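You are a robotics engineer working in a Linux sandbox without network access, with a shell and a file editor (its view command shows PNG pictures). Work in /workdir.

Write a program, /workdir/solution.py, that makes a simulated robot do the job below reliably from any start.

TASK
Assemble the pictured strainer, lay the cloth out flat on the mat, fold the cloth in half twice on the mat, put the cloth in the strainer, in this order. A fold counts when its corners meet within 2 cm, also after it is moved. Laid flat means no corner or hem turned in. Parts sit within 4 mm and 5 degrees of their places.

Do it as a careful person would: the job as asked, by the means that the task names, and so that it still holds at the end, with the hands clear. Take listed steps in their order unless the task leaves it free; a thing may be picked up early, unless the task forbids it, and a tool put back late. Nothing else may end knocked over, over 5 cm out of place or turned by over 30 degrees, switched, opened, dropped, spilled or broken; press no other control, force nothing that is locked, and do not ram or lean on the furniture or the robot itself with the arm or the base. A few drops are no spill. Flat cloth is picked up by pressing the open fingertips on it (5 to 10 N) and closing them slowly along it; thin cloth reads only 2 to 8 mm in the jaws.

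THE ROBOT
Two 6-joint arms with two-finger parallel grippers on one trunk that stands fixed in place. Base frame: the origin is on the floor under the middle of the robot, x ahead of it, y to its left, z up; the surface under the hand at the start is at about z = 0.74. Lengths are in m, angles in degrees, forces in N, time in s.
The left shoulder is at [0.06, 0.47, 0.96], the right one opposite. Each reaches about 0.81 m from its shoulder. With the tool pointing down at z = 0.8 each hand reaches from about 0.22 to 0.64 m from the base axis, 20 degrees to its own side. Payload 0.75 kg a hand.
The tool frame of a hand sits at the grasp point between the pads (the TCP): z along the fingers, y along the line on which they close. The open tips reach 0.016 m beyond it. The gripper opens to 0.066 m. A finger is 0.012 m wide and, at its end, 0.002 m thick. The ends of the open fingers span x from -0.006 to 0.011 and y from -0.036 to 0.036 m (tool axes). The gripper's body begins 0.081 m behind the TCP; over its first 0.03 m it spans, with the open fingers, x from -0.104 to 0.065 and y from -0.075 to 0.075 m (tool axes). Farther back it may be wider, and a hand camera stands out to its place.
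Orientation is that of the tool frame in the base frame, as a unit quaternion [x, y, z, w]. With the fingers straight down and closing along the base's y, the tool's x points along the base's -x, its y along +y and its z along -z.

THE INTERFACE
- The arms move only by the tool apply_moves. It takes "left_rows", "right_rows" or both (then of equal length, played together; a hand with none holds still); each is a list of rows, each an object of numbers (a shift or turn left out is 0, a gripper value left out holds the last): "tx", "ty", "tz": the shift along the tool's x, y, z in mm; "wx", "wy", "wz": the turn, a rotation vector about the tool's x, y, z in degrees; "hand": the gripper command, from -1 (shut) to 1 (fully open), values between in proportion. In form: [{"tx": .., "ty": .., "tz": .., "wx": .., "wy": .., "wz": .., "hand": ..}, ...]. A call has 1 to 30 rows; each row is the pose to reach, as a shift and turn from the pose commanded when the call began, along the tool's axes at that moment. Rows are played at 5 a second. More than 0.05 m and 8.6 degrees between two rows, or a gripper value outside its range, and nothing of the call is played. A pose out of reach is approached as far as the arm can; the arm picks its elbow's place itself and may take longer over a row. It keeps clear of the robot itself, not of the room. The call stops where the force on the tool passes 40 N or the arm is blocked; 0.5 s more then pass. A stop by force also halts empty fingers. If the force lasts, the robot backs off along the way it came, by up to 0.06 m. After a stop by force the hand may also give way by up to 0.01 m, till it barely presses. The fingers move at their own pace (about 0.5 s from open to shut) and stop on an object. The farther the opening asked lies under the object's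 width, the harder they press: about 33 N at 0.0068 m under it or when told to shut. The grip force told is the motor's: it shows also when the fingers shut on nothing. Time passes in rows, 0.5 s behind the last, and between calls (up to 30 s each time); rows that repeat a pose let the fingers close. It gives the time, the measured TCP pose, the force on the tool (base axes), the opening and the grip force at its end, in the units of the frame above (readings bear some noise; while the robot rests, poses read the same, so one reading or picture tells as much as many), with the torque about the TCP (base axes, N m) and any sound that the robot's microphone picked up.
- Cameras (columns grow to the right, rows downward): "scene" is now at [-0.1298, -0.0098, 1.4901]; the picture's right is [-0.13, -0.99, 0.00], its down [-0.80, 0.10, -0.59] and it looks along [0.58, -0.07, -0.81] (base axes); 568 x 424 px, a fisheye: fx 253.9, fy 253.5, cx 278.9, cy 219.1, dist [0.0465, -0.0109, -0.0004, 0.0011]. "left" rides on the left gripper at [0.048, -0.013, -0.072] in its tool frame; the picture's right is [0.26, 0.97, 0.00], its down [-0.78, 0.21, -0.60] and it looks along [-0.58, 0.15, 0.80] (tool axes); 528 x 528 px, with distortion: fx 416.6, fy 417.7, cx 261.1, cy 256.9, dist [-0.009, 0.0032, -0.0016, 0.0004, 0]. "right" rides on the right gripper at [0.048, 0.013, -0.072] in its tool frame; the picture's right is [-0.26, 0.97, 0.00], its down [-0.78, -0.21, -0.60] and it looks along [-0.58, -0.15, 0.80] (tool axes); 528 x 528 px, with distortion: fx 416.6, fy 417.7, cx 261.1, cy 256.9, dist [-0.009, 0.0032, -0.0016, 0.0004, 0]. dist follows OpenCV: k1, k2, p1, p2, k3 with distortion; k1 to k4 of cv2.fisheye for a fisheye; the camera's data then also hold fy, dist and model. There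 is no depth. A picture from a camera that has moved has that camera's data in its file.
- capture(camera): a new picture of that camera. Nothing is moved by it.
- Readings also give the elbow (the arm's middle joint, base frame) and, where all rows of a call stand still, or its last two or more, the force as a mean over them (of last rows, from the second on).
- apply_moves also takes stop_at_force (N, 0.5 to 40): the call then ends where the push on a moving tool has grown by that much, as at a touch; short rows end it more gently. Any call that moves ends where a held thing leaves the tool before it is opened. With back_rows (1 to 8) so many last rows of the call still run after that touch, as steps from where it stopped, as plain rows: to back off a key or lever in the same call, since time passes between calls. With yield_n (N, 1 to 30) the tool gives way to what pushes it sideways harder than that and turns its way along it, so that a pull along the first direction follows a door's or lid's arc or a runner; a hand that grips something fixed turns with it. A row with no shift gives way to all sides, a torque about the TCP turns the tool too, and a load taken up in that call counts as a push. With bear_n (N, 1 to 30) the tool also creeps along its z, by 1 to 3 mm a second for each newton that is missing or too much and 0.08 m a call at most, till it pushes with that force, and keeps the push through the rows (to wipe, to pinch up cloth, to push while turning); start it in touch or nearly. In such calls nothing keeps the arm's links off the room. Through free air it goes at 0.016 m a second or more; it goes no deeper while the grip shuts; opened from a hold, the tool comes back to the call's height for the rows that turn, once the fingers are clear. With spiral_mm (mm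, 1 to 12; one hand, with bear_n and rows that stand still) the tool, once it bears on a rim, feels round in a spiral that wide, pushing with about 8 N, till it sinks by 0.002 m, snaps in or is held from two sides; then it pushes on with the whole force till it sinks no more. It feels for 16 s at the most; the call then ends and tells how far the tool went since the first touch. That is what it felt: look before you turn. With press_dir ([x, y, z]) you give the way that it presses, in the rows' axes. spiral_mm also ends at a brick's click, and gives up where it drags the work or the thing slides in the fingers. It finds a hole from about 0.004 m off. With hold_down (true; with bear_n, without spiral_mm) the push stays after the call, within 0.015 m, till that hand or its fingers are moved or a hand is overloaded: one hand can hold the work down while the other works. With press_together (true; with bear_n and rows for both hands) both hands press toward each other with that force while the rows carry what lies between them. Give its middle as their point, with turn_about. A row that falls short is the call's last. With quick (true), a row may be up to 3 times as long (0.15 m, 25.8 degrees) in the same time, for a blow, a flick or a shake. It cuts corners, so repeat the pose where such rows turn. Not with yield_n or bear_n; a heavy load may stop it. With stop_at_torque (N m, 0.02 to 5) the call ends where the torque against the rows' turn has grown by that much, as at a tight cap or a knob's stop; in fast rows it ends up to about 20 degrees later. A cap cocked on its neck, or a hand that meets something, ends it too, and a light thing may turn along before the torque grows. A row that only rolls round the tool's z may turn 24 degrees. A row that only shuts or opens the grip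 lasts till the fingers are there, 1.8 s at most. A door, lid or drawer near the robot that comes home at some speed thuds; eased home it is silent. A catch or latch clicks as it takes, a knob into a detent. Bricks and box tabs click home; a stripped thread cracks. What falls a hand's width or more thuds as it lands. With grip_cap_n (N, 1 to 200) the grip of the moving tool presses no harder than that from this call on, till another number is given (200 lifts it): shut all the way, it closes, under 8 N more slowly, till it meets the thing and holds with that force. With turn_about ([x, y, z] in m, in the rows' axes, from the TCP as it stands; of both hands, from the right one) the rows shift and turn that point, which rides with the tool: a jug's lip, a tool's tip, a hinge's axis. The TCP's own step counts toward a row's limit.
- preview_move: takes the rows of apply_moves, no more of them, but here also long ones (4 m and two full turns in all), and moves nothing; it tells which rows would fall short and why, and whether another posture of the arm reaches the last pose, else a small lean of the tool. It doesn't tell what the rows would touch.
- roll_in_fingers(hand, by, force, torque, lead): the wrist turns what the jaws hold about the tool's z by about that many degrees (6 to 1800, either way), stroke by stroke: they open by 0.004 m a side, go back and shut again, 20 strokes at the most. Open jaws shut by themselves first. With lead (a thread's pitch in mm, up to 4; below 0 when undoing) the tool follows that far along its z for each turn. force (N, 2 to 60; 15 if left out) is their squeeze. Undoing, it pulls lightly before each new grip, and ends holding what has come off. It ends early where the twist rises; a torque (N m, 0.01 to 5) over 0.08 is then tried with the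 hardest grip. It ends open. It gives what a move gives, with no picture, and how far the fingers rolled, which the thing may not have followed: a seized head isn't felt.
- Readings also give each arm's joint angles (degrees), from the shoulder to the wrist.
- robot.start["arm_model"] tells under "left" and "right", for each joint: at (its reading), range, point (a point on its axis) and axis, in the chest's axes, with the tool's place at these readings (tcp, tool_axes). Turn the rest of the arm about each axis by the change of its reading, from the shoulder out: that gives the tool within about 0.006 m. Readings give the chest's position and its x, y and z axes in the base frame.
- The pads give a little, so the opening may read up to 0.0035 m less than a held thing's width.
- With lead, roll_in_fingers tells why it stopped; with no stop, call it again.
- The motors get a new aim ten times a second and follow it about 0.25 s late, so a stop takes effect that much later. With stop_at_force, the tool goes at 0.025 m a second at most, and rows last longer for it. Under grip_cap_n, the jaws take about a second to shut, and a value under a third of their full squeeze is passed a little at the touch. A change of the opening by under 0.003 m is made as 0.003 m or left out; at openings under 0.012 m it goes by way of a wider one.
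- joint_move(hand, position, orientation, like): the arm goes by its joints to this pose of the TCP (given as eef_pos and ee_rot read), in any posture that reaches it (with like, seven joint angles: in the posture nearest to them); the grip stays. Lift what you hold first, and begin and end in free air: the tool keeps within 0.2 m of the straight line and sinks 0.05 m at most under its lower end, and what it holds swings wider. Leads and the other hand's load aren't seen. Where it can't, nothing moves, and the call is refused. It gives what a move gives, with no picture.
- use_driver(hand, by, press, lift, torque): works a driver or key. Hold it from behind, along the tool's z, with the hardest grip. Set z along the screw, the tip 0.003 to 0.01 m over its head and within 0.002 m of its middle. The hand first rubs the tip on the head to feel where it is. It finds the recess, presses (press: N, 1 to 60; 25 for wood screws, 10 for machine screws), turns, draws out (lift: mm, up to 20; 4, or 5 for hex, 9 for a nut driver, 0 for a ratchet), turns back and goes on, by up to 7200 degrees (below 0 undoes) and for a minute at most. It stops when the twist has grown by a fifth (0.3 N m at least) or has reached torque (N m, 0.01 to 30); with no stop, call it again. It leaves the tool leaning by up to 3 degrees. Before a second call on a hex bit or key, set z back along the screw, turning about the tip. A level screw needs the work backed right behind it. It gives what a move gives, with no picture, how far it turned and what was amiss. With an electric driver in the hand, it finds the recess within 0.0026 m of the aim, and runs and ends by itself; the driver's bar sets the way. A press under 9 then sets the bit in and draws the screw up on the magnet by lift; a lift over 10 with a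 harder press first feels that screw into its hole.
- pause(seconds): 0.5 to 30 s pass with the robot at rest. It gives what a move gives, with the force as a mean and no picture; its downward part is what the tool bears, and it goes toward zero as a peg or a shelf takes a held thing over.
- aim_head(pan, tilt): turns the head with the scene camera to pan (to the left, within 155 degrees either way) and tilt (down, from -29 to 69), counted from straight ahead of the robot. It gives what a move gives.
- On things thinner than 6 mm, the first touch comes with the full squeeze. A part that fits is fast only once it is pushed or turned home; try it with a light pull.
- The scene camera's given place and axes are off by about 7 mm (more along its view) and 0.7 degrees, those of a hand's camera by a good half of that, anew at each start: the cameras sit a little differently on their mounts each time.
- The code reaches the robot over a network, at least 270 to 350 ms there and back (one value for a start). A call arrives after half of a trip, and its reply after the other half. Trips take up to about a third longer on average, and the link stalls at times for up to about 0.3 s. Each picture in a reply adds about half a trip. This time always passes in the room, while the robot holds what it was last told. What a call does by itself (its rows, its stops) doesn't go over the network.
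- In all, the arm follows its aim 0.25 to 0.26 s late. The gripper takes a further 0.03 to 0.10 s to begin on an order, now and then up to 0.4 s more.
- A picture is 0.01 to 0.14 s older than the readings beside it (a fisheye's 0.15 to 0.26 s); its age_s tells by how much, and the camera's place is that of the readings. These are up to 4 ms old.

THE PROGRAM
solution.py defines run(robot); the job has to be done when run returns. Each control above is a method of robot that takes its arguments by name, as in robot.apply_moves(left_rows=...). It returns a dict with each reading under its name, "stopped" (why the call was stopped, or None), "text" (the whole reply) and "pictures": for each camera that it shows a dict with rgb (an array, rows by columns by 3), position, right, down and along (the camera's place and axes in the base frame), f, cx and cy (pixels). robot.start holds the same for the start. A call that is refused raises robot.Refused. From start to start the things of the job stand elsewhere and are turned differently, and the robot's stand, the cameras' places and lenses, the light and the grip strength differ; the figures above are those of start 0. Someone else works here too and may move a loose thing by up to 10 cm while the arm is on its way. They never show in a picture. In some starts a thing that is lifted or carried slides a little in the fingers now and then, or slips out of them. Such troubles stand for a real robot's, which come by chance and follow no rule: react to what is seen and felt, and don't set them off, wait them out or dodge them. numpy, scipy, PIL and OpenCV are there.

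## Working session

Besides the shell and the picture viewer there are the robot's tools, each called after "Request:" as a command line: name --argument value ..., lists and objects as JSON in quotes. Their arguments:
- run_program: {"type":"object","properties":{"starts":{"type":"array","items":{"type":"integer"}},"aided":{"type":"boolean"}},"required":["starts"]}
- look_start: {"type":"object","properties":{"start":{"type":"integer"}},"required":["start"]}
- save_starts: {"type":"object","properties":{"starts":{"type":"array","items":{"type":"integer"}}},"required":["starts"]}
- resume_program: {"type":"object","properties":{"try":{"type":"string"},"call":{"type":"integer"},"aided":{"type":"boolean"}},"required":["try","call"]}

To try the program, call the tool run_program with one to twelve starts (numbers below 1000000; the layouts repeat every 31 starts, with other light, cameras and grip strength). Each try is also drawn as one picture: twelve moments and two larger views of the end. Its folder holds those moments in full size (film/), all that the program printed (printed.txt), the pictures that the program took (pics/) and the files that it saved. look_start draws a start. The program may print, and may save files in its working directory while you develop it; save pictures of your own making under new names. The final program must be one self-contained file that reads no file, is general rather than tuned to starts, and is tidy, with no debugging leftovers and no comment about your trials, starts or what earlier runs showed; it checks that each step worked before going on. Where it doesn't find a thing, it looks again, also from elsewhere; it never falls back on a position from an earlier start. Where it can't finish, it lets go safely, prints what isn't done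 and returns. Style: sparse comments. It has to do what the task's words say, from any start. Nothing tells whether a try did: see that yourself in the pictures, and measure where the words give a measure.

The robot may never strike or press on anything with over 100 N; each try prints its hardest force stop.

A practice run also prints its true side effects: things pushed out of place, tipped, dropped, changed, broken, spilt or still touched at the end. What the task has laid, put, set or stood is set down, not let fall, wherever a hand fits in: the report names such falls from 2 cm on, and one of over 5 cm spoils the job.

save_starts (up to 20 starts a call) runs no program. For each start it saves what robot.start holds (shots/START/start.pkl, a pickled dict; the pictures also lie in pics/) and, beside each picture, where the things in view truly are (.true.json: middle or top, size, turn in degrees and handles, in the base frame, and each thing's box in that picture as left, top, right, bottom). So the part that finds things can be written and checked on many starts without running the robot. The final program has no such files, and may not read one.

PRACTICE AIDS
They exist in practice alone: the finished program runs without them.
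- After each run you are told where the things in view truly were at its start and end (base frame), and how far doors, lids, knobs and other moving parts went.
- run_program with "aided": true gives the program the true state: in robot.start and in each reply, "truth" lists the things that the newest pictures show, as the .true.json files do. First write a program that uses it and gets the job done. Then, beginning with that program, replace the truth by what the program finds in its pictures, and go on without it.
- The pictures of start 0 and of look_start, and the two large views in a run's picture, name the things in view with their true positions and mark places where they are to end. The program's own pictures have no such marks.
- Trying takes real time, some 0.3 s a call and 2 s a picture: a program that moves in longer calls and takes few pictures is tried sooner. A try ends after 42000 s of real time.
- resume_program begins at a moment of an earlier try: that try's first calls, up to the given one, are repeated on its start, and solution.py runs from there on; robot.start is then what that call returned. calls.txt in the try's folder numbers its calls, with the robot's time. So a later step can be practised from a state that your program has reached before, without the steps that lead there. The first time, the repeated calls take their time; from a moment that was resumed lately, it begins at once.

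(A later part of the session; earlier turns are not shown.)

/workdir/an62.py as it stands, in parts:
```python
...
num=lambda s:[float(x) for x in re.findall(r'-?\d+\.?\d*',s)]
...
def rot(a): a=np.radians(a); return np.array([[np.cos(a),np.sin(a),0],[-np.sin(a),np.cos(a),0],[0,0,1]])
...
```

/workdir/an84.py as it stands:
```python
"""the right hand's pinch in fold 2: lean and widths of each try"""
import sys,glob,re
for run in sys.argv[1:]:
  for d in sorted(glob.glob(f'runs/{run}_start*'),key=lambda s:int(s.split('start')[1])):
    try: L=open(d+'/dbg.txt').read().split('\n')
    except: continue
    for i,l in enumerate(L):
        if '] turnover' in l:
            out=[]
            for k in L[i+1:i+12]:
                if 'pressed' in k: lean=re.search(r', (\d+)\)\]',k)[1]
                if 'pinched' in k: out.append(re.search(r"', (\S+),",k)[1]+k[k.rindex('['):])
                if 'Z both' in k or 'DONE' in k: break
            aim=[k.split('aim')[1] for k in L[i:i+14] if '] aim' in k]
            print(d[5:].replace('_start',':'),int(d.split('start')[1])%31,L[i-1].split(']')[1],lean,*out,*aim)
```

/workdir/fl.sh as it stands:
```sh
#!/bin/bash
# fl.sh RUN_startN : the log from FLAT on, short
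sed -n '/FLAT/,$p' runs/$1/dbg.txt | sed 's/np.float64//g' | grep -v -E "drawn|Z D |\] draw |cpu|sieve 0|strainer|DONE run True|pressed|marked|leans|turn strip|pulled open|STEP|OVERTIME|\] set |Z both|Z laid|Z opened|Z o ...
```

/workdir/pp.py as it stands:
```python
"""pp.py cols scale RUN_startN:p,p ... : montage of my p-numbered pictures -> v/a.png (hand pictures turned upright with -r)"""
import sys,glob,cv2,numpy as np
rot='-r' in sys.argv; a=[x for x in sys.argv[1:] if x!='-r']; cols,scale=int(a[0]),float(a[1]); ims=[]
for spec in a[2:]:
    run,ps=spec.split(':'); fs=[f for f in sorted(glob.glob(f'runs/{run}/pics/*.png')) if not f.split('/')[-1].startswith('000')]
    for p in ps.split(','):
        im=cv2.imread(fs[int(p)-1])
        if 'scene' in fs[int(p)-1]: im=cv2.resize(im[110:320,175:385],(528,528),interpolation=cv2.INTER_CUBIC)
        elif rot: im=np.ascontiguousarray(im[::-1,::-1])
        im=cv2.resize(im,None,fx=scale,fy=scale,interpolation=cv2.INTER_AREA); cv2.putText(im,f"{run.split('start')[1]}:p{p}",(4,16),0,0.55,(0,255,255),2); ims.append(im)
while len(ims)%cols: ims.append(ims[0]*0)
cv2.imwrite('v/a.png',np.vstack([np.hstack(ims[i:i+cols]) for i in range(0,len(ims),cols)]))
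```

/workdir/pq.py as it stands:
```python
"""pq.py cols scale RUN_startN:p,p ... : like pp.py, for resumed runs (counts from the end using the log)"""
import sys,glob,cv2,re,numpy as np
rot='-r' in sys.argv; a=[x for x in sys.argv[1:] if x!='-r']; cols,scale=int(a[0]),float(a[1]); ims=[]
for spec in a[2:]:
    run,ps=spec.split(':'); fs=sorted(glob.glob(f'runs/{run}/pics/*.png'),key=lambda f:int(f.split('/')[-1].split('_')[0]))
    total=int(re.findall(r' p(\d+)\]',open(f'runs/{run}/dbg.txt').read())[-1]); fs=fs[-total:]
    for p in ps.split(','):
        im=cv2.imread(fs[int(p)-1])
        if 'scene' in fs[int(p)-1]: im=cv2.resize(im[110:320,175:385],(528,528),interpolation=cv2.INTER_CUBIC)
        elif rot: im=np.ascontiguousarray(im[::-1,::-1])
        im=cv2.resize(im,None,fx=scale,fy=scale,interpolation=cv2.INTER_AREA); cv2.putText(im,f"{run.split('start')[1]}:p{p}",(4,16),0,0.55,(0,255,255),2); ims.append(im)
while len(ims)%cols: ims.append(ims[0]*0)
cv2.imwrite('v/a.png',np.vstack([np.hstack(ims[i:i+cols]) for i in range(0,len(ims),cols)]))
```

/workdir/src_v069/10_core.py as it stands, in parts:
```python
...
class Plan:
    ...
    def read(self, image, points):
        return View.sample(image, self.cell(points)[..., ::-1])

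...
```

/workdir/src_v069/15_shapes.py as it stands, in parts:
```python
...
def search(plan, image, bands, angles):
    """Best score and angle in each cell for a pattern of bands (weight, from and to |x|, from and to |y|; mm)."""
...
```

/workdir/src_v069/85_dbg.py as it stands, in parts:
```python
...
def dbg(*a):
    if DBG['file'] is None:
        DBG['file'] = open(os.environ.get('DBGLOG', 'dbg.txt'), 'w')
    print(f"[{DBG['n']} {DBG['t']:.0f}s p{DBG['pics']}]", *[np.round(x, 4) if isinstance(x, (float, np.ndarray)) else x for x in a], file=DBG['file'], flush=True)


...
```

Request:
run_program --starts '[192,193,194,196,197,198,199,200]' --aided true

```text
start 192: the program ran to its end; ended at 981 s after 499 calls; force stops 0; side effects: none; picture: runs/069_start192/film.png
truly, at the start (base frame, m): bearer rail middle [0.553, -0.373, 0.757], turned -87.0 degrees; bearer rail middle [0.603, -0.385, 0.757], turned -89.0 degrees; bearer rail middle [0.682, -0.332, 0.757], turned -92.0 degrees; strainer middle [0.375, 0.323, 0.758], turned 84.0 degrees; cloth middle [0.613, 0.262, 0.758], its own corners [[0.685, 0.328, 0.741], [0.648, 0.24, 0.741], [0.573, 0.196, 0.749], [0.603, 0.341, 0.757]], 23% lying open; mat top [0.453, -0.05, 0.744], turned 90.0 degrees; strain sieve top [0.375, 0.323, 0.751], turned 84.0 degrees; stoneware dish middle [0.398, -0.375, 0.765], turned -90.0 degrees
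truly, at the end (base frame, m): bearer rail middle [0.323, -0.374, 0.791], turned -90.0 degrees; bearer rail middle [0.398, -0.374, 0.791], turned -90.0 degrees; bearer rail middle [0.473, -0.374, 0.791], turned -90.0 degrees; strainer middle [0.398, -0.374, 0.809], turned 90.0 degrees; cloth middle [0.506, -0.05, 0.75], its own corners [[0.574, 0.07, 0.746], [0.445, -0.046, 0.746], [0.501, -0.198, 0.758], [0.436, -0.083, 0.746]], 47% lying open; mat top [0.453, -0.05, 0.744], turned 90.0 degrees; strain sieve top [0.398, -0.374, 0.802], turned -90.0 degrees; stoneware dish middle [0.398, -0.375, 0.765], turned -90.0 degrees

start 193: the program ran to its end; ended at 941 s after 483 calls; force stops 0; side effects: none; picture: runs/069_start193/film.png
truly, at the start (base frame, m): bearer rail middle [0.558, -0.435, 0.757], turned -92.0 degrees; bearer rail middle [0.603, -0.37, 0.757], turned -90.0 degrees; bearer rail middle [0.653, -0.29, 0.757], turned -98.0 degrees; strainer middle [0.385, 0.282, 0.758], turned -84.0 degrees; cloth middle [0.596, 0.263, 0.756], its own corners [[0.646, 0.353, 0.741], [0.627, 0.245, 0.741], [0.562, 0.154, 0.741], [0.618, 0.323, 0.742]], 25% lying open; mat top [0.453, -0.05, 0.744], turned 90.0 degrees; strain sieve top [0.385, 0.282, 0.751], turned -84.0 degrees; stoneware dish middle [0.398, -0.375, 0.765], turned -90.0 degrees
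truly, at the end (base frame, m): bearer rail middle [0.323, -0.374, 0.791], turned -90.0 degrees; bearer rail middle [0.398, -0.375, 0.791], turned -90.0 degrees; bearer rail middle [0.473, -0.375, 0.791], turned -90.0 degrees; strainer middle [0.399, -0.375, 0.809], turned -90.0 degrees; cloth middle [0.392, -0.372, 0.806], its own corners [[0.319, -0.43, 0.804], [0.327, -0.436, 0.805], [0.331, -0.435, 0.811], [0.322, -0.435, 0.803]], 26% lying open; mat top [0.453, -0.05, 0.744], turned 90.0 degrees; strain sieve top [0.399, -0.375, 0.802], turned -90.0 degrees; stoneware dish middle [0.398, -0.375, 0.765], turned -90.0 degrees

start 194: the program ran to its end; ended at 1002 s after 496 calls; force stops 0; side effects: none; picture: runs/069_start194/film.png
truly, at the start (base frame, m): bearer rail middle [0.551, -0.399, 0.757], turned -88.0 degrees; bearer rail middle [0.601, -0.373, 0.757], turned -92.0 degrees; bearer rail middle [0.677, -0.373, 0.757], turned -80.0 degrees; strainer middle [0.38, 0.254, 0.758], turned -94.0 degrees; cloth middle [0.566, 0.271, 0.756], its own corners [[0.646, 0.341, 0.741], [0.645, 0.252, 0.747], [0.518, 0.186, 0.741], [0.494, 0.319, 0.783]], 31% lying open; mat top [0.453, -0.05, 0.744], turned 90.0 degrees; strain sieve top [0.38, 0.254, 0.751], turned -94.0 degrees; stoneware dish middle [0.398, -0.375, 0.765], turned -90.0 degrees
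truly, at the end (base frame, m): bearer rail middle [0.323, -0.375, 0.791], turned -90.0 degrees; bearer rail middle [0.398, -0.374, 0.791], turned -90.0 degrees; bearer rail middle [0.473, -0.373, 0.791], turned -90.0 degrees; strainer middle [0.398, -0.374, 0.809], turned -90.0 degrees; cloth middle [0.455, -0.042, 0.747], its own corners [[0.535, -0.163, 0.766], [0.532, 0.088, 0.75], [0.318, 0.087, 0.748], [0.346, -0.184, 0.765]], 83% lying open; mat top [0.453, -0.05, 0.744], turned 90.0 degrees; strain sieve top [0.398, -0.374, 0.802], turned -90.0 degrees; stoneware dish middle [0.398, -0.375, 0.765], turned -90.0 degrees

start 196: the program ran to its end; ended at 925 s after 481 calls; force stops 0; side effects: none; picture: runs/069_start196/film.png
truly, at the start (base frame, m): bearer rail middle [0.553, -0.378, 0.757], turned -89.0 degrees; bearer rail middle [0.626, -0.403, 0.757], turned -81.0 degrees; bearer rail middle [0.718, -0.412, 0.757], turned 87.0 degrees; strainer middle [0.389, 0.314, 0.758], turned 0.0 degrees; cloth middle [0.626, 0.264, 0.758], its own corners [[0.682, 0.347, 0.741], [0.649, 0.247, 0.741], [0.588, 0.17, 0.761], [0.64, 0.342, 0.743]], 25% lying open; mat top [0.453, -0.05, 0.744], turned 90.0 degrees; strain sieve top [0.389, 0.314, 0.751], turned 0.0 degrees; stoneware dish middle [0.398, -0.375, 0.765], turned -90.0 degrees; leaflet middle [0.742, -0.034, 0.873], turned -95.0 degrees
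truly, at the end (base frame, m): bearer rail middle [0.324, -0.376, 0.791], turned -90.0 degrees; bearer rail middle [0.398, -0.375, 0.791], turned -90.0 degrees; bearer rail middle [0.473, -0.376, 0.791], turned 90.0 degrees; strainer middle [0.399, -0.377, 0.809], turned -90.0 degrees; cloth middle [0.428, 0.239, 0.755], its own corners [[0.419, 0.153, 0.748], [0.417, 0.164, 0.741], [0.438, 0.195, 0.742], [0.44, 0.173, 0.741]], 24% lying open; mat top [0.453, -0.05, 0.744], turned 90.0 degrees; strain sieve top [0.399, -0.377, 0.802], turned -90.0 degrees

start 197: the program ran to its end; ended at 928 s after 476 calls; force stops 0; side effects: none; picture: runs/069_start197/film.png
truly, at the start (base frame, m): bearer rail middle [0.549, -0.354, 0.757], turned 88.0 degrees; bearer rail middle [0.602, -0.261, 0.757], turned -95.0 degrees; bearer rail middle [0.673, -0.314, 0.757], turned -93.0 degrees; strainer middle [0.38, 0.384, 0.758], turned -85.0 degrees; cloth middle [0.591, 0.354, 0.762], its own corners [[0.643, 0.438, 0.741], [0.62, 0.342, 0.741], [0.57, 0.251, 0.743], [0.612, 0.408, 0.742]], 23% lying open; mat top [0.453, 0.05, 0.744], turned 90.0 degrees; strain sieve top [0.38, 0.384, 0.751], turned -85.0 degrees
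truly, at the end (base frame, m): bearer rail middle [0.323, -0.274, 0.791], turned 90.0 degrees; bearer rail middle [0.398, -0.274, 0.791], turned -90.0 degrees; bearer rail middle [0.473, -0.274, 0.791], turned -90.0 degrees; strainer middle [0.398, -0.274, 0.809], turned -90.0 degrees; cloth middle [0.395, -0.268, 0.806], its own corners [[0.329, -0.329, 0.811], [0.327, -0.333, 0.806], [0.323, -0.325, 0.804], [0.324, -0.327, 0.803]], 27% lying open; mat top [0.453, 0.05, 0.744], turned 90.0 degrees; strain sieve top [0.398, -0.274, 0.802], turned -90.0 degrees; stoneware dish middle [0.398, -0.275, 0.765], turned -90.0 degrees

start 198: the program ran to its end; ended at 1009 s after 526 calls; force stops 0; side effects: none; picture: runs/069_start198/film.png
truly, at the start (base frame, m): bearer rail middle [0.56, -0.265, 0.757], turned -93.0 degrees; bearer rail middle [0.609, -0.264, 0.757], turned -89.0 degrees; bearer rail middle [0.651, -0.279, 0.757], turned -91.0 degrees; strainer middle [0.383, 0.339, 0.758], turned -87.0 degrees; cloth middle [0.575, 0.386, 0.759], its own corners [[0.629, 0.476, 0.741], [0.616, 0.379, 0.741], [0.563, 0.301, 0.741], [0.611, 0.422, 0.762]], 26% lying open; mat top [0.453, 0.05, 0.744], turned 90.0 degrees; strain sieve top [0.383, 0.339, 0.751], turned -87.0 degrees; stoneware dish middle [0.398, -0.275, 0.765], turned -90.0 degrees
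truly, at the end (base frame, m): bearer rail middle [0.322, -0.275, 0.791], turned -90.0 degrees; bearer rail middle [0.397, -0.275, 0.791], turned -90.0 degrees; bearer rail middle [0.473, -0.275, 0.791], turned 90.0 degrees; strainer middle [0.397, -0.275, 0.809], turned -90.0 degrees; cloth middle [0.445, 0.116, 0.747], its own corners [[0.334, 0.221, 0.746], [0.335, 0.215, 0.755], [0.596, 0.137, 0.747], [0.593, 0.136, 0.745]], 50% lying open; mat top [0.453, 0.05, 0.744], turned 90.0 degrees; strain sieve top [0.397, -0.275, 0.802], turned -90.0 degrees; stoneware dish middle [0.398, -0.275, 0.765], turned -90.0 degrees

start 199: the program ran to its end; ended at 977 s after 507 calls; force stops 0; side effects: none; picture: runs/069_start199/film.png
truly, at the start (base frame, m): bearer rail middle [0.658, -0.268, 0.757], turned -90.0 degrees; bearer rail middle [0.561, -0.333, 0.757], turned -94.0 degrees; bearer rail middle [0.731, -0.298, 0.757], turned -85.0 degrees; strainer middle [0.388, 0.343, 0.758], turned -87.0 degrees; cloth middle [0.601, 0.318, 0.76], its own corners [[0.666, 0.401, 0.741], [0.634, 0.313, 0.741], [0.578, 0.258, 0.741], [0.609, 0.375, 0.766]], 25% lying open; mat top [0.453, 0.05, 0.744], turned 90.0 degrees; strain sieve top [0.388, 0.343, 0.751], turned -87.0 degrees
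truly, at the end (base frame, m): bearer rail middle [0.398, -0.275, 0.791], turned -90.0 degrees; bearer rail middle [0.323, -0.274, 0.791], turned -90.0 degrees; bearer rail middle [0.473, -0.275, 0.791], turned -90.0 degrees; strainer middle [0.399, -0.275, 0.809], turned -90.0 degrees; cloth middle [0.394, -0.271, 0.806], its own corners [[0.324, -0.327, 0.809], [0.324, -0.324, 0.807], [0.319, -0.326, 0.804], [0.319, -0.329, 0.803]], 26% lying open; mat top [0.453, 0.05, 0.744], turned 90.0 degrees; strain sieve top [0.399, -0.275, 0.802], turned -90.0 degrees; stoneware dish middle [0.398, -0.275, 0.765], turned -90.0 degrees

start 200: the program ran to its end; ended at 1026 s after 522 calls; force stops 0; side effects: none; picture: runs/069_start200/film.png
truly, at the start (base frame, m): bearer rail middle [0.566, -0.297, 0.757], turned -89.0 degrees; bearer rail middle [0.612, -0.285, 0.757], turned -88.0 degrees; bearer rail middle [0.657, -0.26, 0.757], turned -87.0 degrees; strainer middle [0.379, 0.383, 0.758], turned 1.0 degrees; cloth middle [0.571, 0.336, 0.757], its own corners [[0.643, 0.421, 0.741], [0.642, 0.331, 0.744], [0.532, 0.228, 0.742], [0.58, 0.382, 0.762]], 27% lying open; mat top [0.453, 0.05, 0.744], turned 90.0 degrees; strain sieve top [0.379, 0.383, 0.751], turned 1.0 degrees
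truly, at the end (base frame, m): bearer rail middle [0.322, -0.274, 0.791], turned -90.0 degrees; bearer rail middle [0.397, -0.274, 0.791], turned -90.0 degrees; bearer rail middle [0.472, -0.274, 0.791], turned -90.0 degrees; strainer middle [0.397, -0.274, 0.809], turned -90.0 degrees; cloth middle [0.47, 0.036, 0.749], its own corners [[0.528, 0.159, 0.75], [0.416, 0.172, 0.745], [0.315, -0.076, 0.746], [0.538, -0.071, 0.756]], 68% lying open; mat top [0.453, 0.05, 0.744], turned 90.0 degrees; strain sieve top [0.397, -0.274, 0.802], turned -90.0 degrees; stoneware dish middle [0.398, -0.275, 0.765], turned -90.0 degrees
```

```bash
cd /workdir; python3 an79.py 069; for s in 192 194 196 198 200; do echo == $s; grep "ASSEMBLED\|FLAT\|AGAIN\|folded?\|TROUBLE\|STOPPED\|OVERTIME\|Z lifted\|Z seen" runs/069_start$s/dbg.txt | sed 's/, /,/g' | cut -c1-170; done
```

```text
069:192 f [  1  -2] h [  9  -1] | al [ -5  -4   4  10] out [-15 -19  25  15] z [  1   2   1   4] 43
069:193 f [  2  -1] h [  4  -3] | al [  3   5  -3  -5] out [ -3  -5   6   3] z [  1   2   1   9] 15 | al [  2   5  -2  -6] out [  0  -5   1  -0] z 9 14
069:194 f [ -2  -0] h [ -1   2] | al [  3   0  -1  -0] out [ -6  -5   6   5] z [  1   3   2   3] 12
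069:196 f [ -1  -2] h [ -1  -0] | al [  3   2  -4  -2] out [ -4  -5  12   4] z [  1   5   1   5] 19
069:197 f [  1  -0] h [ -1  -3] | al [  1   3  -4  -1] out [ -6  -4   8   4] z [  1   3   1   7] 15 | al [  2   3  -2  -4] out [ -1  -3   5   1] z 9 10
069:198 no fold 2
069:199 f [ -3   1] h [  3 -16] | al [  4   2  -6  -2] out [ -1  -2   1   7] z [  1   3   5   6] 11 | al [  2   2  -2  -2] out [  3  -0  -2   0] z 7 8
069:200 f [ -2   2] h [  4  -6] | al [  0  -0  -1   3] out [ -9  -7  10   7] z [  1   2   1   6] 19
== 192
[188 316s p45] ASSEMBLED
[307 580s p57] FLAT open 0.97 top 0.756 [[310,152,1],[581,146,11],[591,-113,1],[318,-124,2]] sides [271 260 273 276]
[318 610s p58] Z lifted held [28,-18,2] free [2,1,2] h-f [10,266,5] h [238,142] z [34,36,41,39] most 275 [1.9,2.2]
[325 624s p60] Z seen held [-3,-9,6] free [-2,-1,1] h-f [3,271,8] h [203,143] z [1,2,13,7] most 276 [65.9,65.9]
[325 624s p60] folded? 1 0.5229 [274. 133. 282. 138.] 0.004
[344 664s p62] Z seen held [9,-3,6] free [1,-2,1] h-f [-270,15,8] h [38,157] z [1,2,13,7] most 275 [65.9,65.5]
[344 664s p62] folded? 1 0.5213 [133. 281. 134. 282.] 0.0038
[396 762s p70] Z seen held [-3,10,-4] free [-1,-4,1] h-f [20,31,1] h [304,131] z [1,2,1,5] most 42 [65.9,65.9]
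[396 762s p70] folded? 1 0.2899 [145. 142. 182. 140.] 0.0377
[422 815s p72] Z seen held [-3,11,-3] free [0,-4,1] h-f [21,32,1] h [306,131] z [1,2,1,4] most 43 [65.9,65.9]
[422 815s p72] folded? 2 0.2919 [143. 149. 184. 140.] 0.045
[422 815s p72] AGAIN 0
[490 967s p75] STOPPED stopped in row 4 (right hand): the held thing left the tool; the commanded pose is now the measured one
[499 980s p77] OVERTIME
== 194
[186 327s p45] ASSEMBLED
[297 573s p59] FLAT open 1.0 top 0.753 [[593,145,3],[574,-128,3],[298,-111,3],[318,165,1]] sides [274 277 277 276]
[309 602s p60] Z lifted held [15,-3,0] free [6,2,2] h-f [6,264,-2] h [244,136] z [34,36,33,33] most 267 [2.0,2.4]
[315 616s p62] Z seen held [2,0,6] free [0,2,5] h-f [-1,276,1] h [200,148] z [1,6,8,2] most 277 [65.6,65.6]
[315 616s p62] folded? 1 0.5353 [275. 136. 286. 138.] 0.0041
[334 659s p64] Z seen held [-1,2,6] free [-2,0,5] h-f [-274,14,2] h [33,164] z [1,6,9,3] most 276 [65.6,65.6]
[334 659s p64] folded? 1 0.5299 [137. 282. 135. 279.] 0.003
[378 741s p70] Z seen held [-2,3,-3] free [-3,2,2] h-f [-1,11,2] h [300,145] z [1,3,2,5] most 13 [66.0,65.6]
[378 741s p70] folded? 1 0.2754 [139. 144. 151. 136.] 0.019
[403 794s p72] Z seen held [-1,1,-1] free [-2,2,2] h-f [0,11,0] h [303,143] z [1,3,2,3] most 12 [65.6,65.6]
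[403 794s p72] folded? 2 0.2784 [140. 146. 152. 135.] 0.0202
[403 794s p72] AGAIN 0
[496 1000s p82] OVERTIME
== 196
[187 318s p45] ASSEMBLED
[313 573s p61] FLAT open 1.0 top 0.755 [[298,149,1],[569,145,10],[567,-130,9],[293,-129,1]] sides [271 275 274 278]
[325 606s p62] Z lifted held [13,-3,1] free [12,0,5] h-f [6,275,3] h [241,146] z [33,38,39,38] most 276 [2.0,2.0]
[332 621s p64] Z seen held [1,0,6] free [-2,1,11] h-f [7,276,6] h [204,143] z [1,12,15,9] most 276 [65.8,66.1]
[332 621s p64] folded? 1 0.5318 [275. 137. 278. 141.] 0.0035
[352 663s p66] Z seen held [-1,0,6] free [-2,-2,11] h-f [-274,16,6] h [35,158] z [1,12,15,9] most 275 [65.8,65.5]
[352 663s p66] folded? 1 0.5246 [136. 281. 136. 276.] 0.0049
[395 743s p72] Z seen held [2,11,-11] free [-2,-1,7] h-f [-4,10,4] h [307,134] z [1,8,3,14] most 16 [66.1,65.5]
[395 743s p72] folded? 1 0.2804 [136. 138. 153. 146.] 0.0093
[422 796s p74] Z seen held [0,8,-4] free [-1,-1,4] h-f [-3,14,0] h [307,136] z [1,5,1,5] most 19 [66.1,65.5]
[422 796s p74] folded? 2 0.2786 [137. 136. 157. 143.] 0.0117
[422 796s p74] AGAIN 0
[481 925s p84] OVERTIME
== 198
[113 195s p32] STOPPED stopped in row 3 (right hand): the held thing left the tool; the commanded pose is now the measured one
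[274 465s p57] ASSEMBLED
[488 924s p75] FLAT open 0.98 top 0.756 [[303,138,1],[573,114,11],[561,-159,2],[287,-138,1]] sides [271 274 275 277]
[500 956s p76] Z lifted held [8,-5,3] free [4,-6,1] h-f [3,275,-14] h [234,105] z [44,45,32,29] most 280 [1.9,2.2]
[507 971s p78] Z seen held [-5,-3,9] free [2,-3,2] h-f [-8,275,4] h [194,117] z [1,3,11,2] most 278 [66.0,65.7]
[507 971s p78] folded? 1 0.5223 [275. 130. 275. 144.] 0.006
[526 1008s p80] Z seen held [1,-6,9] free [3,1,2] h-f [-260,80,4] h [56,167] z [1,3,11,2] most 275 [65.4,65.7]
[526 1008s p80] folded? 1 0.5152 [139. 279. 126. 276.] 0.0071
[526 1008s p80] AGAIN 0
[526 1008s p80] OVERTIME
== 200
[215 361s p50] ASSEMBLED
[328 621s p62] FLAT open 1.0 top 0.756 [[297,116,1],[298,-159,1],[572,-161,5],[571,115,12]] sides [275 274 276 274]
[341 650s p63] Z lifted held [26,-4,5] free [9,1,-4] h-f [-5,272,1] h [234,117] z [37,33,39,34] most 274 [1.9,2.2]
[348 665s p65] Z seen held [-7,-3,10] free [2,1,2] h-f [-9,274,0] h [194,122] z [10,12,16,6] most 276 [66.0,66.0]
[348 665s p65] folded? 1 0.5458 [276. 142. 279. 140.] 0.0058
[365 700s p67] Z seen held [1,-7,11] free [-1,3,3] h-f [-261,79,-1] h [60,169] z [10,13,16,5] most 274 [65.8,66.0]
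[365 700s p67] folded? 1 0.5295 [137. 281. 138. 276.] 0.0093
[411 785s p73] Z seen held [-3,5,-12] free [0,0,1] h-f [6,12,5] h [320,84] z [2,3,1,13] most 16 [65.7,66.0]
[411 785s p73] folded? 1 0.2892 [141. 155. 157. 136.] 0.0244
[435 836s p75] Z seen held [-2,4,-5] free [0,2,1] h-f [8,15,2] h [324,82] z [1,2,1,6] most 19 [65.8,66.0]
[435 836s p75] folded? 2 0.2915 [141. 155. 159. 137.] 0.028
[435 836s p75] AGAIN 0
[522 1025s p81] OVERTIME
```

```bash
cd /workdir && cat > an88.py <<'E'
"""fold 2, stage by stage: layers 2,3,4 relative to layer 1 (along, out)"""
import sys,glob,numpy as np,re
from an62 import layers,rot,num
np.set_printoptions(suppress=True,precision=0,linewidth=250,formatter={'float':lambda x:'%3.0f'%x})
def Z(l):
    m=re.search(r'held (.*) free (.*) h-f (.*) h (.*) z (.*) most (\d+)',l)
    hd,fr,hf,h,z=[np.array(num(m[k])) for k in range(1,6)]
    c=np.array([-fr/2,fr/2,hf+hd/2,hf-hd/2]); c[:,:2]+=h-hf[:2]; return c,z,int(m[6])
for run in sys.argv[1:]:
  for d in sorted(glob.glob(f'runs/{run}_start*'),key=lambda s:int(s.split('start')[1])):
    L=open(d+'/dbg.txt').read().split('\n')
    for t in [i for i,l in enumerate(L) if 'Z both' in l]:
        H=num([l for l in L[:t] if '] pulled [' in l][-1])[-1]; R=rot(H)
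        w=[l for l in L[:t] if '] hem 0.0' in l and 'width' in l][-1].split(']')[1]
        P=L[t:]; aim=[l for l in P if '] aim' in l]
        if not aim: continue
        out=[d[5:].replace('_start',':'),'H%3d'%H,np.array(num(w))*1000,np.array(num(aim[0].split('aim')[1]))]
        c0=Z(P[0])[0]@R.T; f0=c0[:2].mean(0)
        S=[[l for l in P if 'Z '+k in l] for k in ('hover','over','released','seen')]
        for l in [S[0][0],S[1][0],S[2][0],S[3][min(1,len(S[3])-1)]]:
            c=Z(l)[0]@R.T; f=c[:2].mean(0); out+=['|','f%3.0f'%(f-f0)[1],(c[2:]-f)[:,0],(c[2:]-f)[:,1]]
        print(*out)
E
python3 an88.py 062 065 069; python3 an84.py 069
```

```text
062:161 H-14 [ 32 112] [  1   3   2] | f -5 [-25 -18] [  5 -10] | f -2 [-16 -10] [  3 -12] | f -6 [-10  -7] [ 13   3] | f -7 [ -9  -6] [ 13   4]
062:162 H-12 [ 24 114] [-10   2  -2] | f -1 [-12  -3] [ 11   4] | f  5 [ -3   5] [  4  -4] | f  7 [  6   4] [ 10  -4] | f  8 [  8   7] [ 10   2]
062:162 H-12 [ 32 118] [ -7  -2   0] | f -1 [-11 -13] [ 12  -3] | f -1 [ -7  -6] [  8  -4] | f -0 [  2   6] [ 13   3] | f -1 [  4   9] [ 16  10]
062:165 H-12 [ 24 118] [ -6  -8  -2] | f  2 [-21  -9] [  4  -5] | f  3 [-16  -4] [  1  -7] | f  4 [ -8   1] [ 11   2] | f  3 [  2   2] [ 12   8]
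062:165 H-11 [ 30 115] [ -8  -6   0] | f -2 [-19 -13] [  7  -2] | f  4 [ -9  -4] [ -1 -10] | f  8 [  1  -1] [  0  -2] | f  9 [  1  -4] [  2   3]
062:167 H-29 [ 31 114] [ -2  -6   6] | f -4 [-27 -17] [  5   0] | f -5 [-23 -14] [  5  -0] | f -3 [ -6  -2] [  9   5] | f  1 [ -5  -3] [  9   5]
062:168 H-27 [ 24 111] [ -2   4  -1] | f  1 [-22 -13] [  2  -4] | f  3 [-22 -12] [  7   2] | f  5 [-10  -4] [ 14   8] | f  1 [ -8  -5] [ 16   9]
062:168 H-28 [ 30 106] [  2   5   2] | f -3 [-12 -17] [-13   1] | f -1 [ -9 -14] [ -9   4] | f  3 [ -3  -6] [-17  -7] | f  6 [ -0  -2] [-16   4]
062:170 H-19 [ 30 122] [  2 -15   2] | f -3 [-20 -20] [ 16  12] | f -4 [-11  -9] [  9   7] | f  0 [ -2  -0] [  7   7] | f  4 [ -2  -1] [  6   8]
062:170 H-20 [ 32 118] [ -4  -2   2] | f -3 [-15 -23] [  3  -3] | f -1 [-10 -19] [  1  -4] | f  0 [ -3  -9] [  7   1] | f  3 [ -4  -5] [  6   5]
062:187 H-33 [ 23 112] [-14 -15 -15] | f -1 [-18  -5] [ 22  13] | f  3 [-18  -5] [ 20  13] | f  3 [-12   0] [ 28  26] | f -4 [ -5  -1] [ 30  30]
065:169 H-28 [ 27 114] [ -5  -2   3] | f -2 [-11  -0] [ -2 -15] | f -3 [-13  -3] [ -4 -14] | f -2 [ -8   4] [  3 -12] | f  0 [ -5   4] [  1 -12]
065:188 H-29 [ 27 107] [  0   6   8] | f -2 [-29 -14] [ -5 -13] | f -1 [-27 -11] [ -3  -7] | f  1 [ -7 -12] [  1 -17] | f -8 [ -5   4] [  0 -15]
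065:190 H-27 [ 29 112] [ -1  -7   6] | f -1 [-24 -20] [  1  -2] | f -3 [-20 -16] [ -1  -4] | f -3 [ -8  -9] [  3  -5] | f-15 [ -6  -7] [  3  -7]
065:191 H-13 [ 30 114] [ -4  -2   2] | f -0 [-14  -7] [ -9 -13] | f  0 [ -8  -0] [-11 -14] | f  1 [ -4   3] [ -2 -11] | f -8 [ -3   4] [  2 -10]
065:195 H-19 [ 32 118] [  0  -4   5] | f -2 [-42 -20] [-17  -4] | f -1 [-31  -7] [-16  -8] | f  0 [-31  -4] [ -8  -0] | f  1 [-31  -4] [ -8   0]
065:218 H-33 [ 28 116] [ -2  -6   4] | f -3 [-24 -16] [  5  -0] | f -3 [-22 -14] [  4   1] | f -2 [-11   0] [  9   3] | f -7 [ -8   1] [ 10   5]
069:192 H-15 [ 28 114] [-15 -15 -15] | f -2 [-19  -1] [ 30  29] | f  1 [-23  -5] [ 31  28] | f  1 [  8  12] [ 36  26] | f -2 [  9  15] [ 41  31]
069:193 H-12 [ 28 116] [ -6  -2   4] | f -1 [-27 -27] [  3  -2] | f -1 [-19 -20] [  2  -2] | f -2 [ -7  -8] [  9   6] | f -2 [ -7  -9] [ 10   7]
069:194 H-11 [ 28 117] [ -6  -6   8] | f -1 [-22 -16] [  8   4] | f  2 [ -9  -5] [  1  -4] | f  3 [ -6  -2] [ 11   8] | f  0 [ -3  -2] [ 11  10]
069:196 H-13 [ 30 114] [ -2   2   4] | f  0 [-21 -16] [  0  -9] | f -2 [-13  -8] [  7  -4] | f -3 [ -6  -7] [ 12  -1] | f -7 [ -7  -5] [ 17   9]
069:197 H-26 [ 30 118] [  1  -4   8] | f -2 [-24 -17] [  9   4] | f -3 [-17 -12] [  7   1] | f -1 [ -6  -3] [ 13   9] | f -3 [ -6  -3] [ 13   9]
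069:199 H-27 [ 29 114] [ -2  -2   2] | f -1 [-20 -16] [ -1   5] | f -0 [-22 -18] [ -2   4] | f -0 [ -9  -4] [  3   4] | f -7 [ -8  -4] [  3   8]
069:200 H-24 [ 29 120] [ -4 -15  14] | f -1 [-17 -15] [ 20  14] | f -5 [-17 -14] [ 13   8] | f -0 [ -4   3] [ 14   8] | f -4 [ -1   3] [ 18  16]
069:192 6  hem 0.0285 width 0.1145 7 0.0[34] 0.0026[46]  [-15. -15. -15.]
069:193 7  hem 0.028 width 0.1164 4 0.0068[34]  [-6.  -2.   3.5]
069:194 8  hem 0.028 width 0.1174 4 0.004[34]  [-5.5 -6.   8.5]
069:196 10  hem 0.0305 width 0.1141 7 0.0035[34]  [-2.   2.5  3.5]
069:197 11  hem 0.03 width 0.1176 19 0.0048[34]  [ 1.  -4.5  7.5]
069:199 13  hem 0.029 width 0.114 24 0.0057[34]  [-2.  -2.5  2. ]
069:200 14  hem 0.029 width 0.1201 19 0.0[34] 0.004[46]  [ -3.5 -15.   14.5]
```

```bash
cd /workdir && for s in 192 200 194 197; do grep "\] aim\|Z both\|\] pulled \[" runs/069_start$s/dbg.txt | cut -c1-200; done; grep "\] aim" runs/062_start187/dbg.txt; ./fl.sh 069_start192 | grep -A8 "pulled \[" | tail -12 | cut -c1-200
```

```text
[364 702s p64] pulled [[324.6, 203.8], [288.6, 69.6], [562.3, -2.1], [595.3, 128.9]] [0.9 1.8] [ 28.3 114.5] -13.258 -15.072
[376 722s p64] Z both held [10, 0, 6] free [-2, -2, 2] h-f [-240, 94, 21] h [47, 195] z [1, 3, 26, 20] most 263 [2.2, 2.6]
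[380 730s p66] aim [-15. -15. -15.]
[383 730s p69] pulled [[346.6, 199.7], [282.2, 82.7], [473.0, -10.2], [630.8, 80.7]] [ 2.  -3.4] [ 38.7 120.1] -25.5349 -24.0432
[394 748s p69] Z both held [-4, 2, 6] free [-1, 2, 2] h-f [-229, 121, 10] h [80, 196] z [10, 12, 24, 18] most 262 [2.5, 4.0]
[398 757s p71] aim [ -3.5 -15.   14.5]
[355 697s p66] pulled [[320.4, 198.9], [285.8, 65.4], [562.5, 7.0], [591.1, 142.1]] [4.2 0.9] [ 29.7 117.4] -11.8693 -11.8854
[362 710s p66] Z both held [0, 0, 6] free [-3, 1, 6] h-f [-258, 63, 21] h [43, 195] z [1, 7, 28, 22] most 268 [2.8, 4.0]
[366 719s p68] aim [-5.5 -6.   8.5]
[355 681s p66] pulled [[349.7, 210.1], [288.8, 83.4], [465.4, -6.1], [616.1, 76.7]] [ 7.8 -1.7] [ 27.7 117.6] -26.5699 -26.7047
[361 692s p66] Z both held [0, -2, 10] free [-1, -2, 13] h-f [-234, 127, 18] h [80, 201] z [1, 14, 31, 21] most 266 [2.7, 4.8]
[365 700s p68] aim [ 1.  -4.5  7.5]
[378 700s p66] aim [-14. -15. -15.]
[364 702s p64] pulled [[324.6,203.8],[288.6,69.6],[562.3,-2.1],[595.3,128.9]] [0.9 1.8] [ 28.3 114.5] -13.258 -15.072
[364 702s p64] hem 0.0285 width 0.1145
[364 702s p64] turnover 180 20 5 50 [0.5572 0.0715 0.76  ]
[371 714s p64] pinched [('right',0.0,array([0.3,0.4,1.9]))] [34]
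[376 722s p64] pinched [('right',0.0026,array([ 0.2,-0.1, 1.5]))] [46]
[380 730s p66] aim [-15. -15. -15.]
[380 730s p66] Z hover held [-17,6,2] free [-2,-2,2] h-f [-2,31,41] h [286,130] z [1,3,44,42] most 55 [2.2,2.6]
[382 734s p66] Z over held [-16,7,3] free [-1,-3,1] h-f [-6,32,30] h [279,135] z [1,2,33,30] most 49 [2.2,2.6]
[387 748s p66] Z released held [-1,11,-4] free [-1,-5,1] h-f [18,27,1] h [303,130] z [1,2,1,5] most 39 [15.9,30.3]
```

```bash
cd /workdir && python3 pq.py 4 0.8 069_start192:65,66 069_start200:70,71 069_start194:67,68 062_start187:65,66 069_start192:69,70 069_start194:71,72
```

```text
(no output)
```

View /workdir/v/a.png

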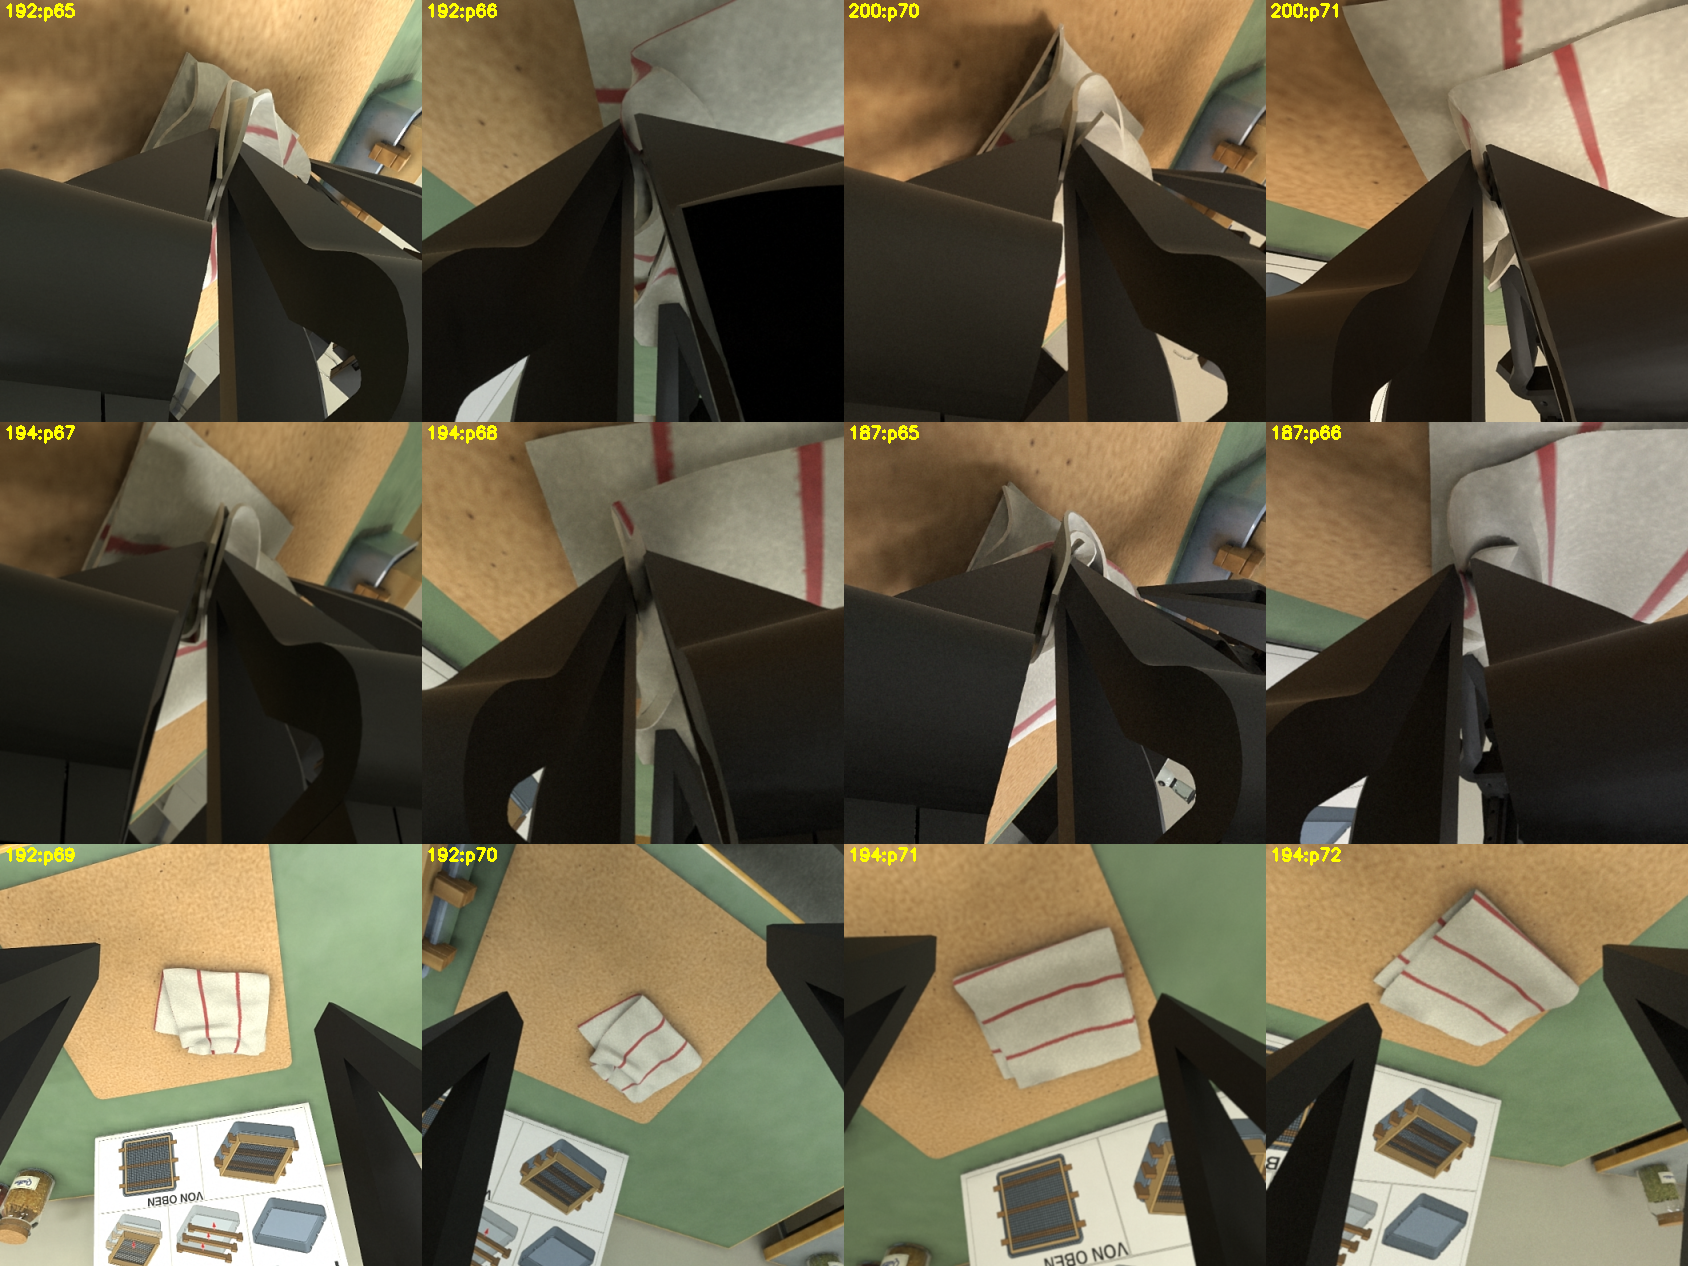

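```bash
cd /workdir && cat an84.py; python3 an84.py 058 059 060 061 062 2>/dev/null | cut -c1-120; for s in 192 200 193 194; do grep -A8 "\] pulled \[" runs/069_start$s/dbg.txt | grep "pressed\|pinched" | cut -c1-200; done
```

```text
"""the right hand's pinch in fold 2: lean and widths of each try"""
import sys,glob,re
for run in sys.argv[1:]:
  for d in sorted(glob.glob(f'runs/{run}_start*'),key=lambda s:int(s.split('start')[1])):
    try: L=open(d+'/dbg.txt').read().split('\n')
    except: continue
    for i,l in enumerate(L):
        if '] turnover' in l:
            out=[]
            for k in L[i+1:i+12]:
                if 'pressed' in k: lean=re.search(r', (\d+)\)\]',k)[1]
                if 'pinched' in k: out.append(re.search(r"', (\S+),",k)[1]+k[k.rindex('['):])
                if 'Z both' in k or 'DONE' in k: break
            aim=[k.split('aim')[1] for k in L[i:i+14] if '] aim' in k]
            print(d[5:].replace('_start',':'),int(d.split('start')[1])%31,L[i-1].split(']')[1],lean,*out,*aim)
058:62 0  pulled open 0.5 top 0.769 [[593, 137, 1 4 0.0029[34]
058:63 1  pulled open 0.51 top 0.771 [[593, 44, 8 4
058:64 2  pulled open 0.5 top 0.774 [[362, 199, 30 24 0.004[34]
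058:65 3  pulled open 0.51 top 0.773 [[333, 196, 29 4 0.0027[34]
058:66 4  pulled open 0.5 top 0.773 [[597, 83, 1 19 0.0[34] 0.0036[46]
058:67 5  pulled open 0.51 top 0.769 [[317, 195, 20 4 0.0061[34]
058:71 9  pulled open 0.51 top 0.77 [[333, 192, 26 4 0.0025[34]
058:73 11  pulled open 0.51 top 0.769 [[590, 65, 12 19 0.0049[34]
058:75 13  pulled open 0.51 top 0.77 [[354, 203, 20 19 0.0033[34]
059:93 0  pulled open 0.51 top 0.771 [[588, 142, 3 4 0.0065[34]
059:94 1  pulled open 0.48 top 0.775 [[597, 55, 1 4
059:94 1  pulled open 0.5 top 0.77 [[602, 46, 1 44 0.002[34]
059:95 2  pulled open 0.51 top 0.772 [[358, 205, 22 24 0.0[34] 0.0084[46]
059:99 6  pulled open 0.51 top 0.77 [[325, 201, 21 7 0.0083[34]
059:100 7  pulled open 0.51 top 0.771 [[586, 127, 17 4 0.0065[34]
059:101 8  pulled open 0.51 top 0.77 [[324, 196, 19 4 0.0072[34]
059:103 10  pulled open 0.51 top 0.769 [[327, 196, 21 4 0.0018[34]
059:105 12  pulled open 0.51 top 0.771 [[363, 196, 21 19 0.0088[34]
059:107 14  pulled open 0.51 top 0.772 [[351, 203, 28 19 0.0034[34]
059:108 15  pulled open 0.5 top 0.775 [[350, 196, 23 7 0.0057[34]
060:124 0  pulled open 0.51 top 0.774 [[596, 126, 7 4 0.0061[34]
060:126 2  pulled open 0.5 top 0.769 [[352, 201, 13 24 0.0[34] 0.0036[46]
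060:127 3  pulled open 0.51 top 0.767 [[326, 199, 15 4 0.0041[34]
060:128 4  pulled open 0.51 top 0.765 [[344, 203, 17 19 0.0[34] 0.0072[46]
060:129 5  pulled open 0.51 top 0.77 [[322, 200, 24 4 0.0054[34]
060:130 6  pulled open 0.5 top 0.772 [[601, 124, 1 4 0.0029[34]
060:132 8  pulled open 0.51 top 0.77 [[323, 195, 26 4 0.002[34]
060:133 9  pulled open 0.51 top 0.77 [[344, 202, 18 7 0.0016[34]
060:136 12  pulled open 0.51 top 0.768 [[601, 75, 8 19 0.0034[34]
061:155 0  hem 0.029 width 0.1154 4 0.003[34]  [array([-1.5]), array([4.])]
061:156 1  hem 0.0275 width 0.1106 43 0.0066[34]  [array([1.5]), array([6.])]
061:157 2  hem 0.0245 width 0.1135 24 0.0022[34]  [array([-1.]), array([14.])]
061:159 4  hem 0.032 width 0.1129 19 0.0042[34]  [array([-3.]), array([11.5])]
061:160 5  hem 0.0325 width 0.1168 4 0.0025[34]  [array([-4.5]), array([3.])]
061:164 9  hem 0.028 width 0.1195 4 0.0061[34]  [array([-2.]), array([2.])]
061:166 11  hem 0.0315 width 0.1134 19 0.0088[34]  [array([-5.]), array([7.])]
062:161 6  hem 0.032 width 0.1119 7 0.0034[34]  [1.  3.  1.5]
062:162 7  hem 0.0235 width 0.1142 4 0.0015[34]  [-10.5   1.5  -1.5]
062:162 7  hem 0.0315 width 0.1176 4 0.0049[34]  [-7.  -1.5  0.5]
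062:165 10  hem 0.0245 width 0.1178 4 0.0[34] 0.0039[46]  [-6.5 -7.5 -1.5]
062:165 10  hem 0.03 width 0.1148 4 0.0042[34]  [-7.5 -6.5  0. ]
062:167 12  hem 0.031 width 0.1145 19 0.0074[34]  [-1.5 -5.5  6. ]
062:168 13  hem 0.0245 width 0.1111 24 0.0055[34]  [-2.   4.5 -1. ]
062:168 13  hem 0.0305 width 0.1058 24 0.002[34]  [2.  5.  1.5]
062:170 15  hem 0.03 width 0.1221 4 0.0023[34]  [  2.  -15.    2.5]
062:170 15  hem 0.032 width 0.1176 7 0.0047[34]  [-4.  -2.5  1.5]
062:187 1  hem 0.023 width 0.1125 40 0.0[34] 0.0[46] 0.0045[58]  [-14. -15. -15.]
[370 712s p64] pressed [('right', array([ 0.7,  1.6,  1.8,  0.3, -0.1,  0.1]), [-2.4, -2.3, 5.5], array([-0.3, -1. , -0.1]), 7)]
[371 714s p64] pinched [('right', 0.0, array([0.3, 0.4, 1.9]))] [34]
[375 720s p64] pressed [('right', array([ 1.2,  0.5,  1.7,  0.2, -0.2, -0. ]), [1.1, 0.3, 5.0], array([-0.3, -1. , -0.1]), 7)]
[376 722s p64] pinched [('right', 0.0026, array([ 0.2, -0.1,  1.5]))] [46]
[388 739s p69] pressed [('right', array([0.5, 0.9, 3.8, 0.4, 0.1, 0. ]), [-0.4, -1.5, 7.6], array([-0.4, -0.9, -0.3]), 19)]
[389 740s p69] pinched [('right', 0.0, array([-0.1, -0.6,  3.7]))] [34]
[393 746s p69] pressed [('right', array([ 2.4,  1.2,  3. ,  0.3, -0.5,  0. ]), [0.7, 2.9, 6.6], array([-0.4, -0.9, -0.3]), 19)]
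[394 748s p69] pinched [('right', 0.004, array([-0.5,  0.2,  3.4]))] [46]
[372 713s p66] pressed [('right', array([ 1.4,  0.8,  1.8,  0.2, -0.2,  0.3]), [-3.1, -2.2, 7.1], array([-0.2, -1. , -0.1]), 4)]
[373 715s p66] pinched [('right', 0.0068, array([2.5, 0.2, 1.9]))] [34]
[361 708s p66] pressed [('right', array([ 1.7,  1.7,  2.2,  0.6, -0.3, -0. ]), [0.4, -1.0, 6.6], array([-0.2, -1. , -0.1]), 4)]
[362 710s p66] pinched [('right', 0.004, array([-0.2,  1.3,  2. ]))] [34]
```

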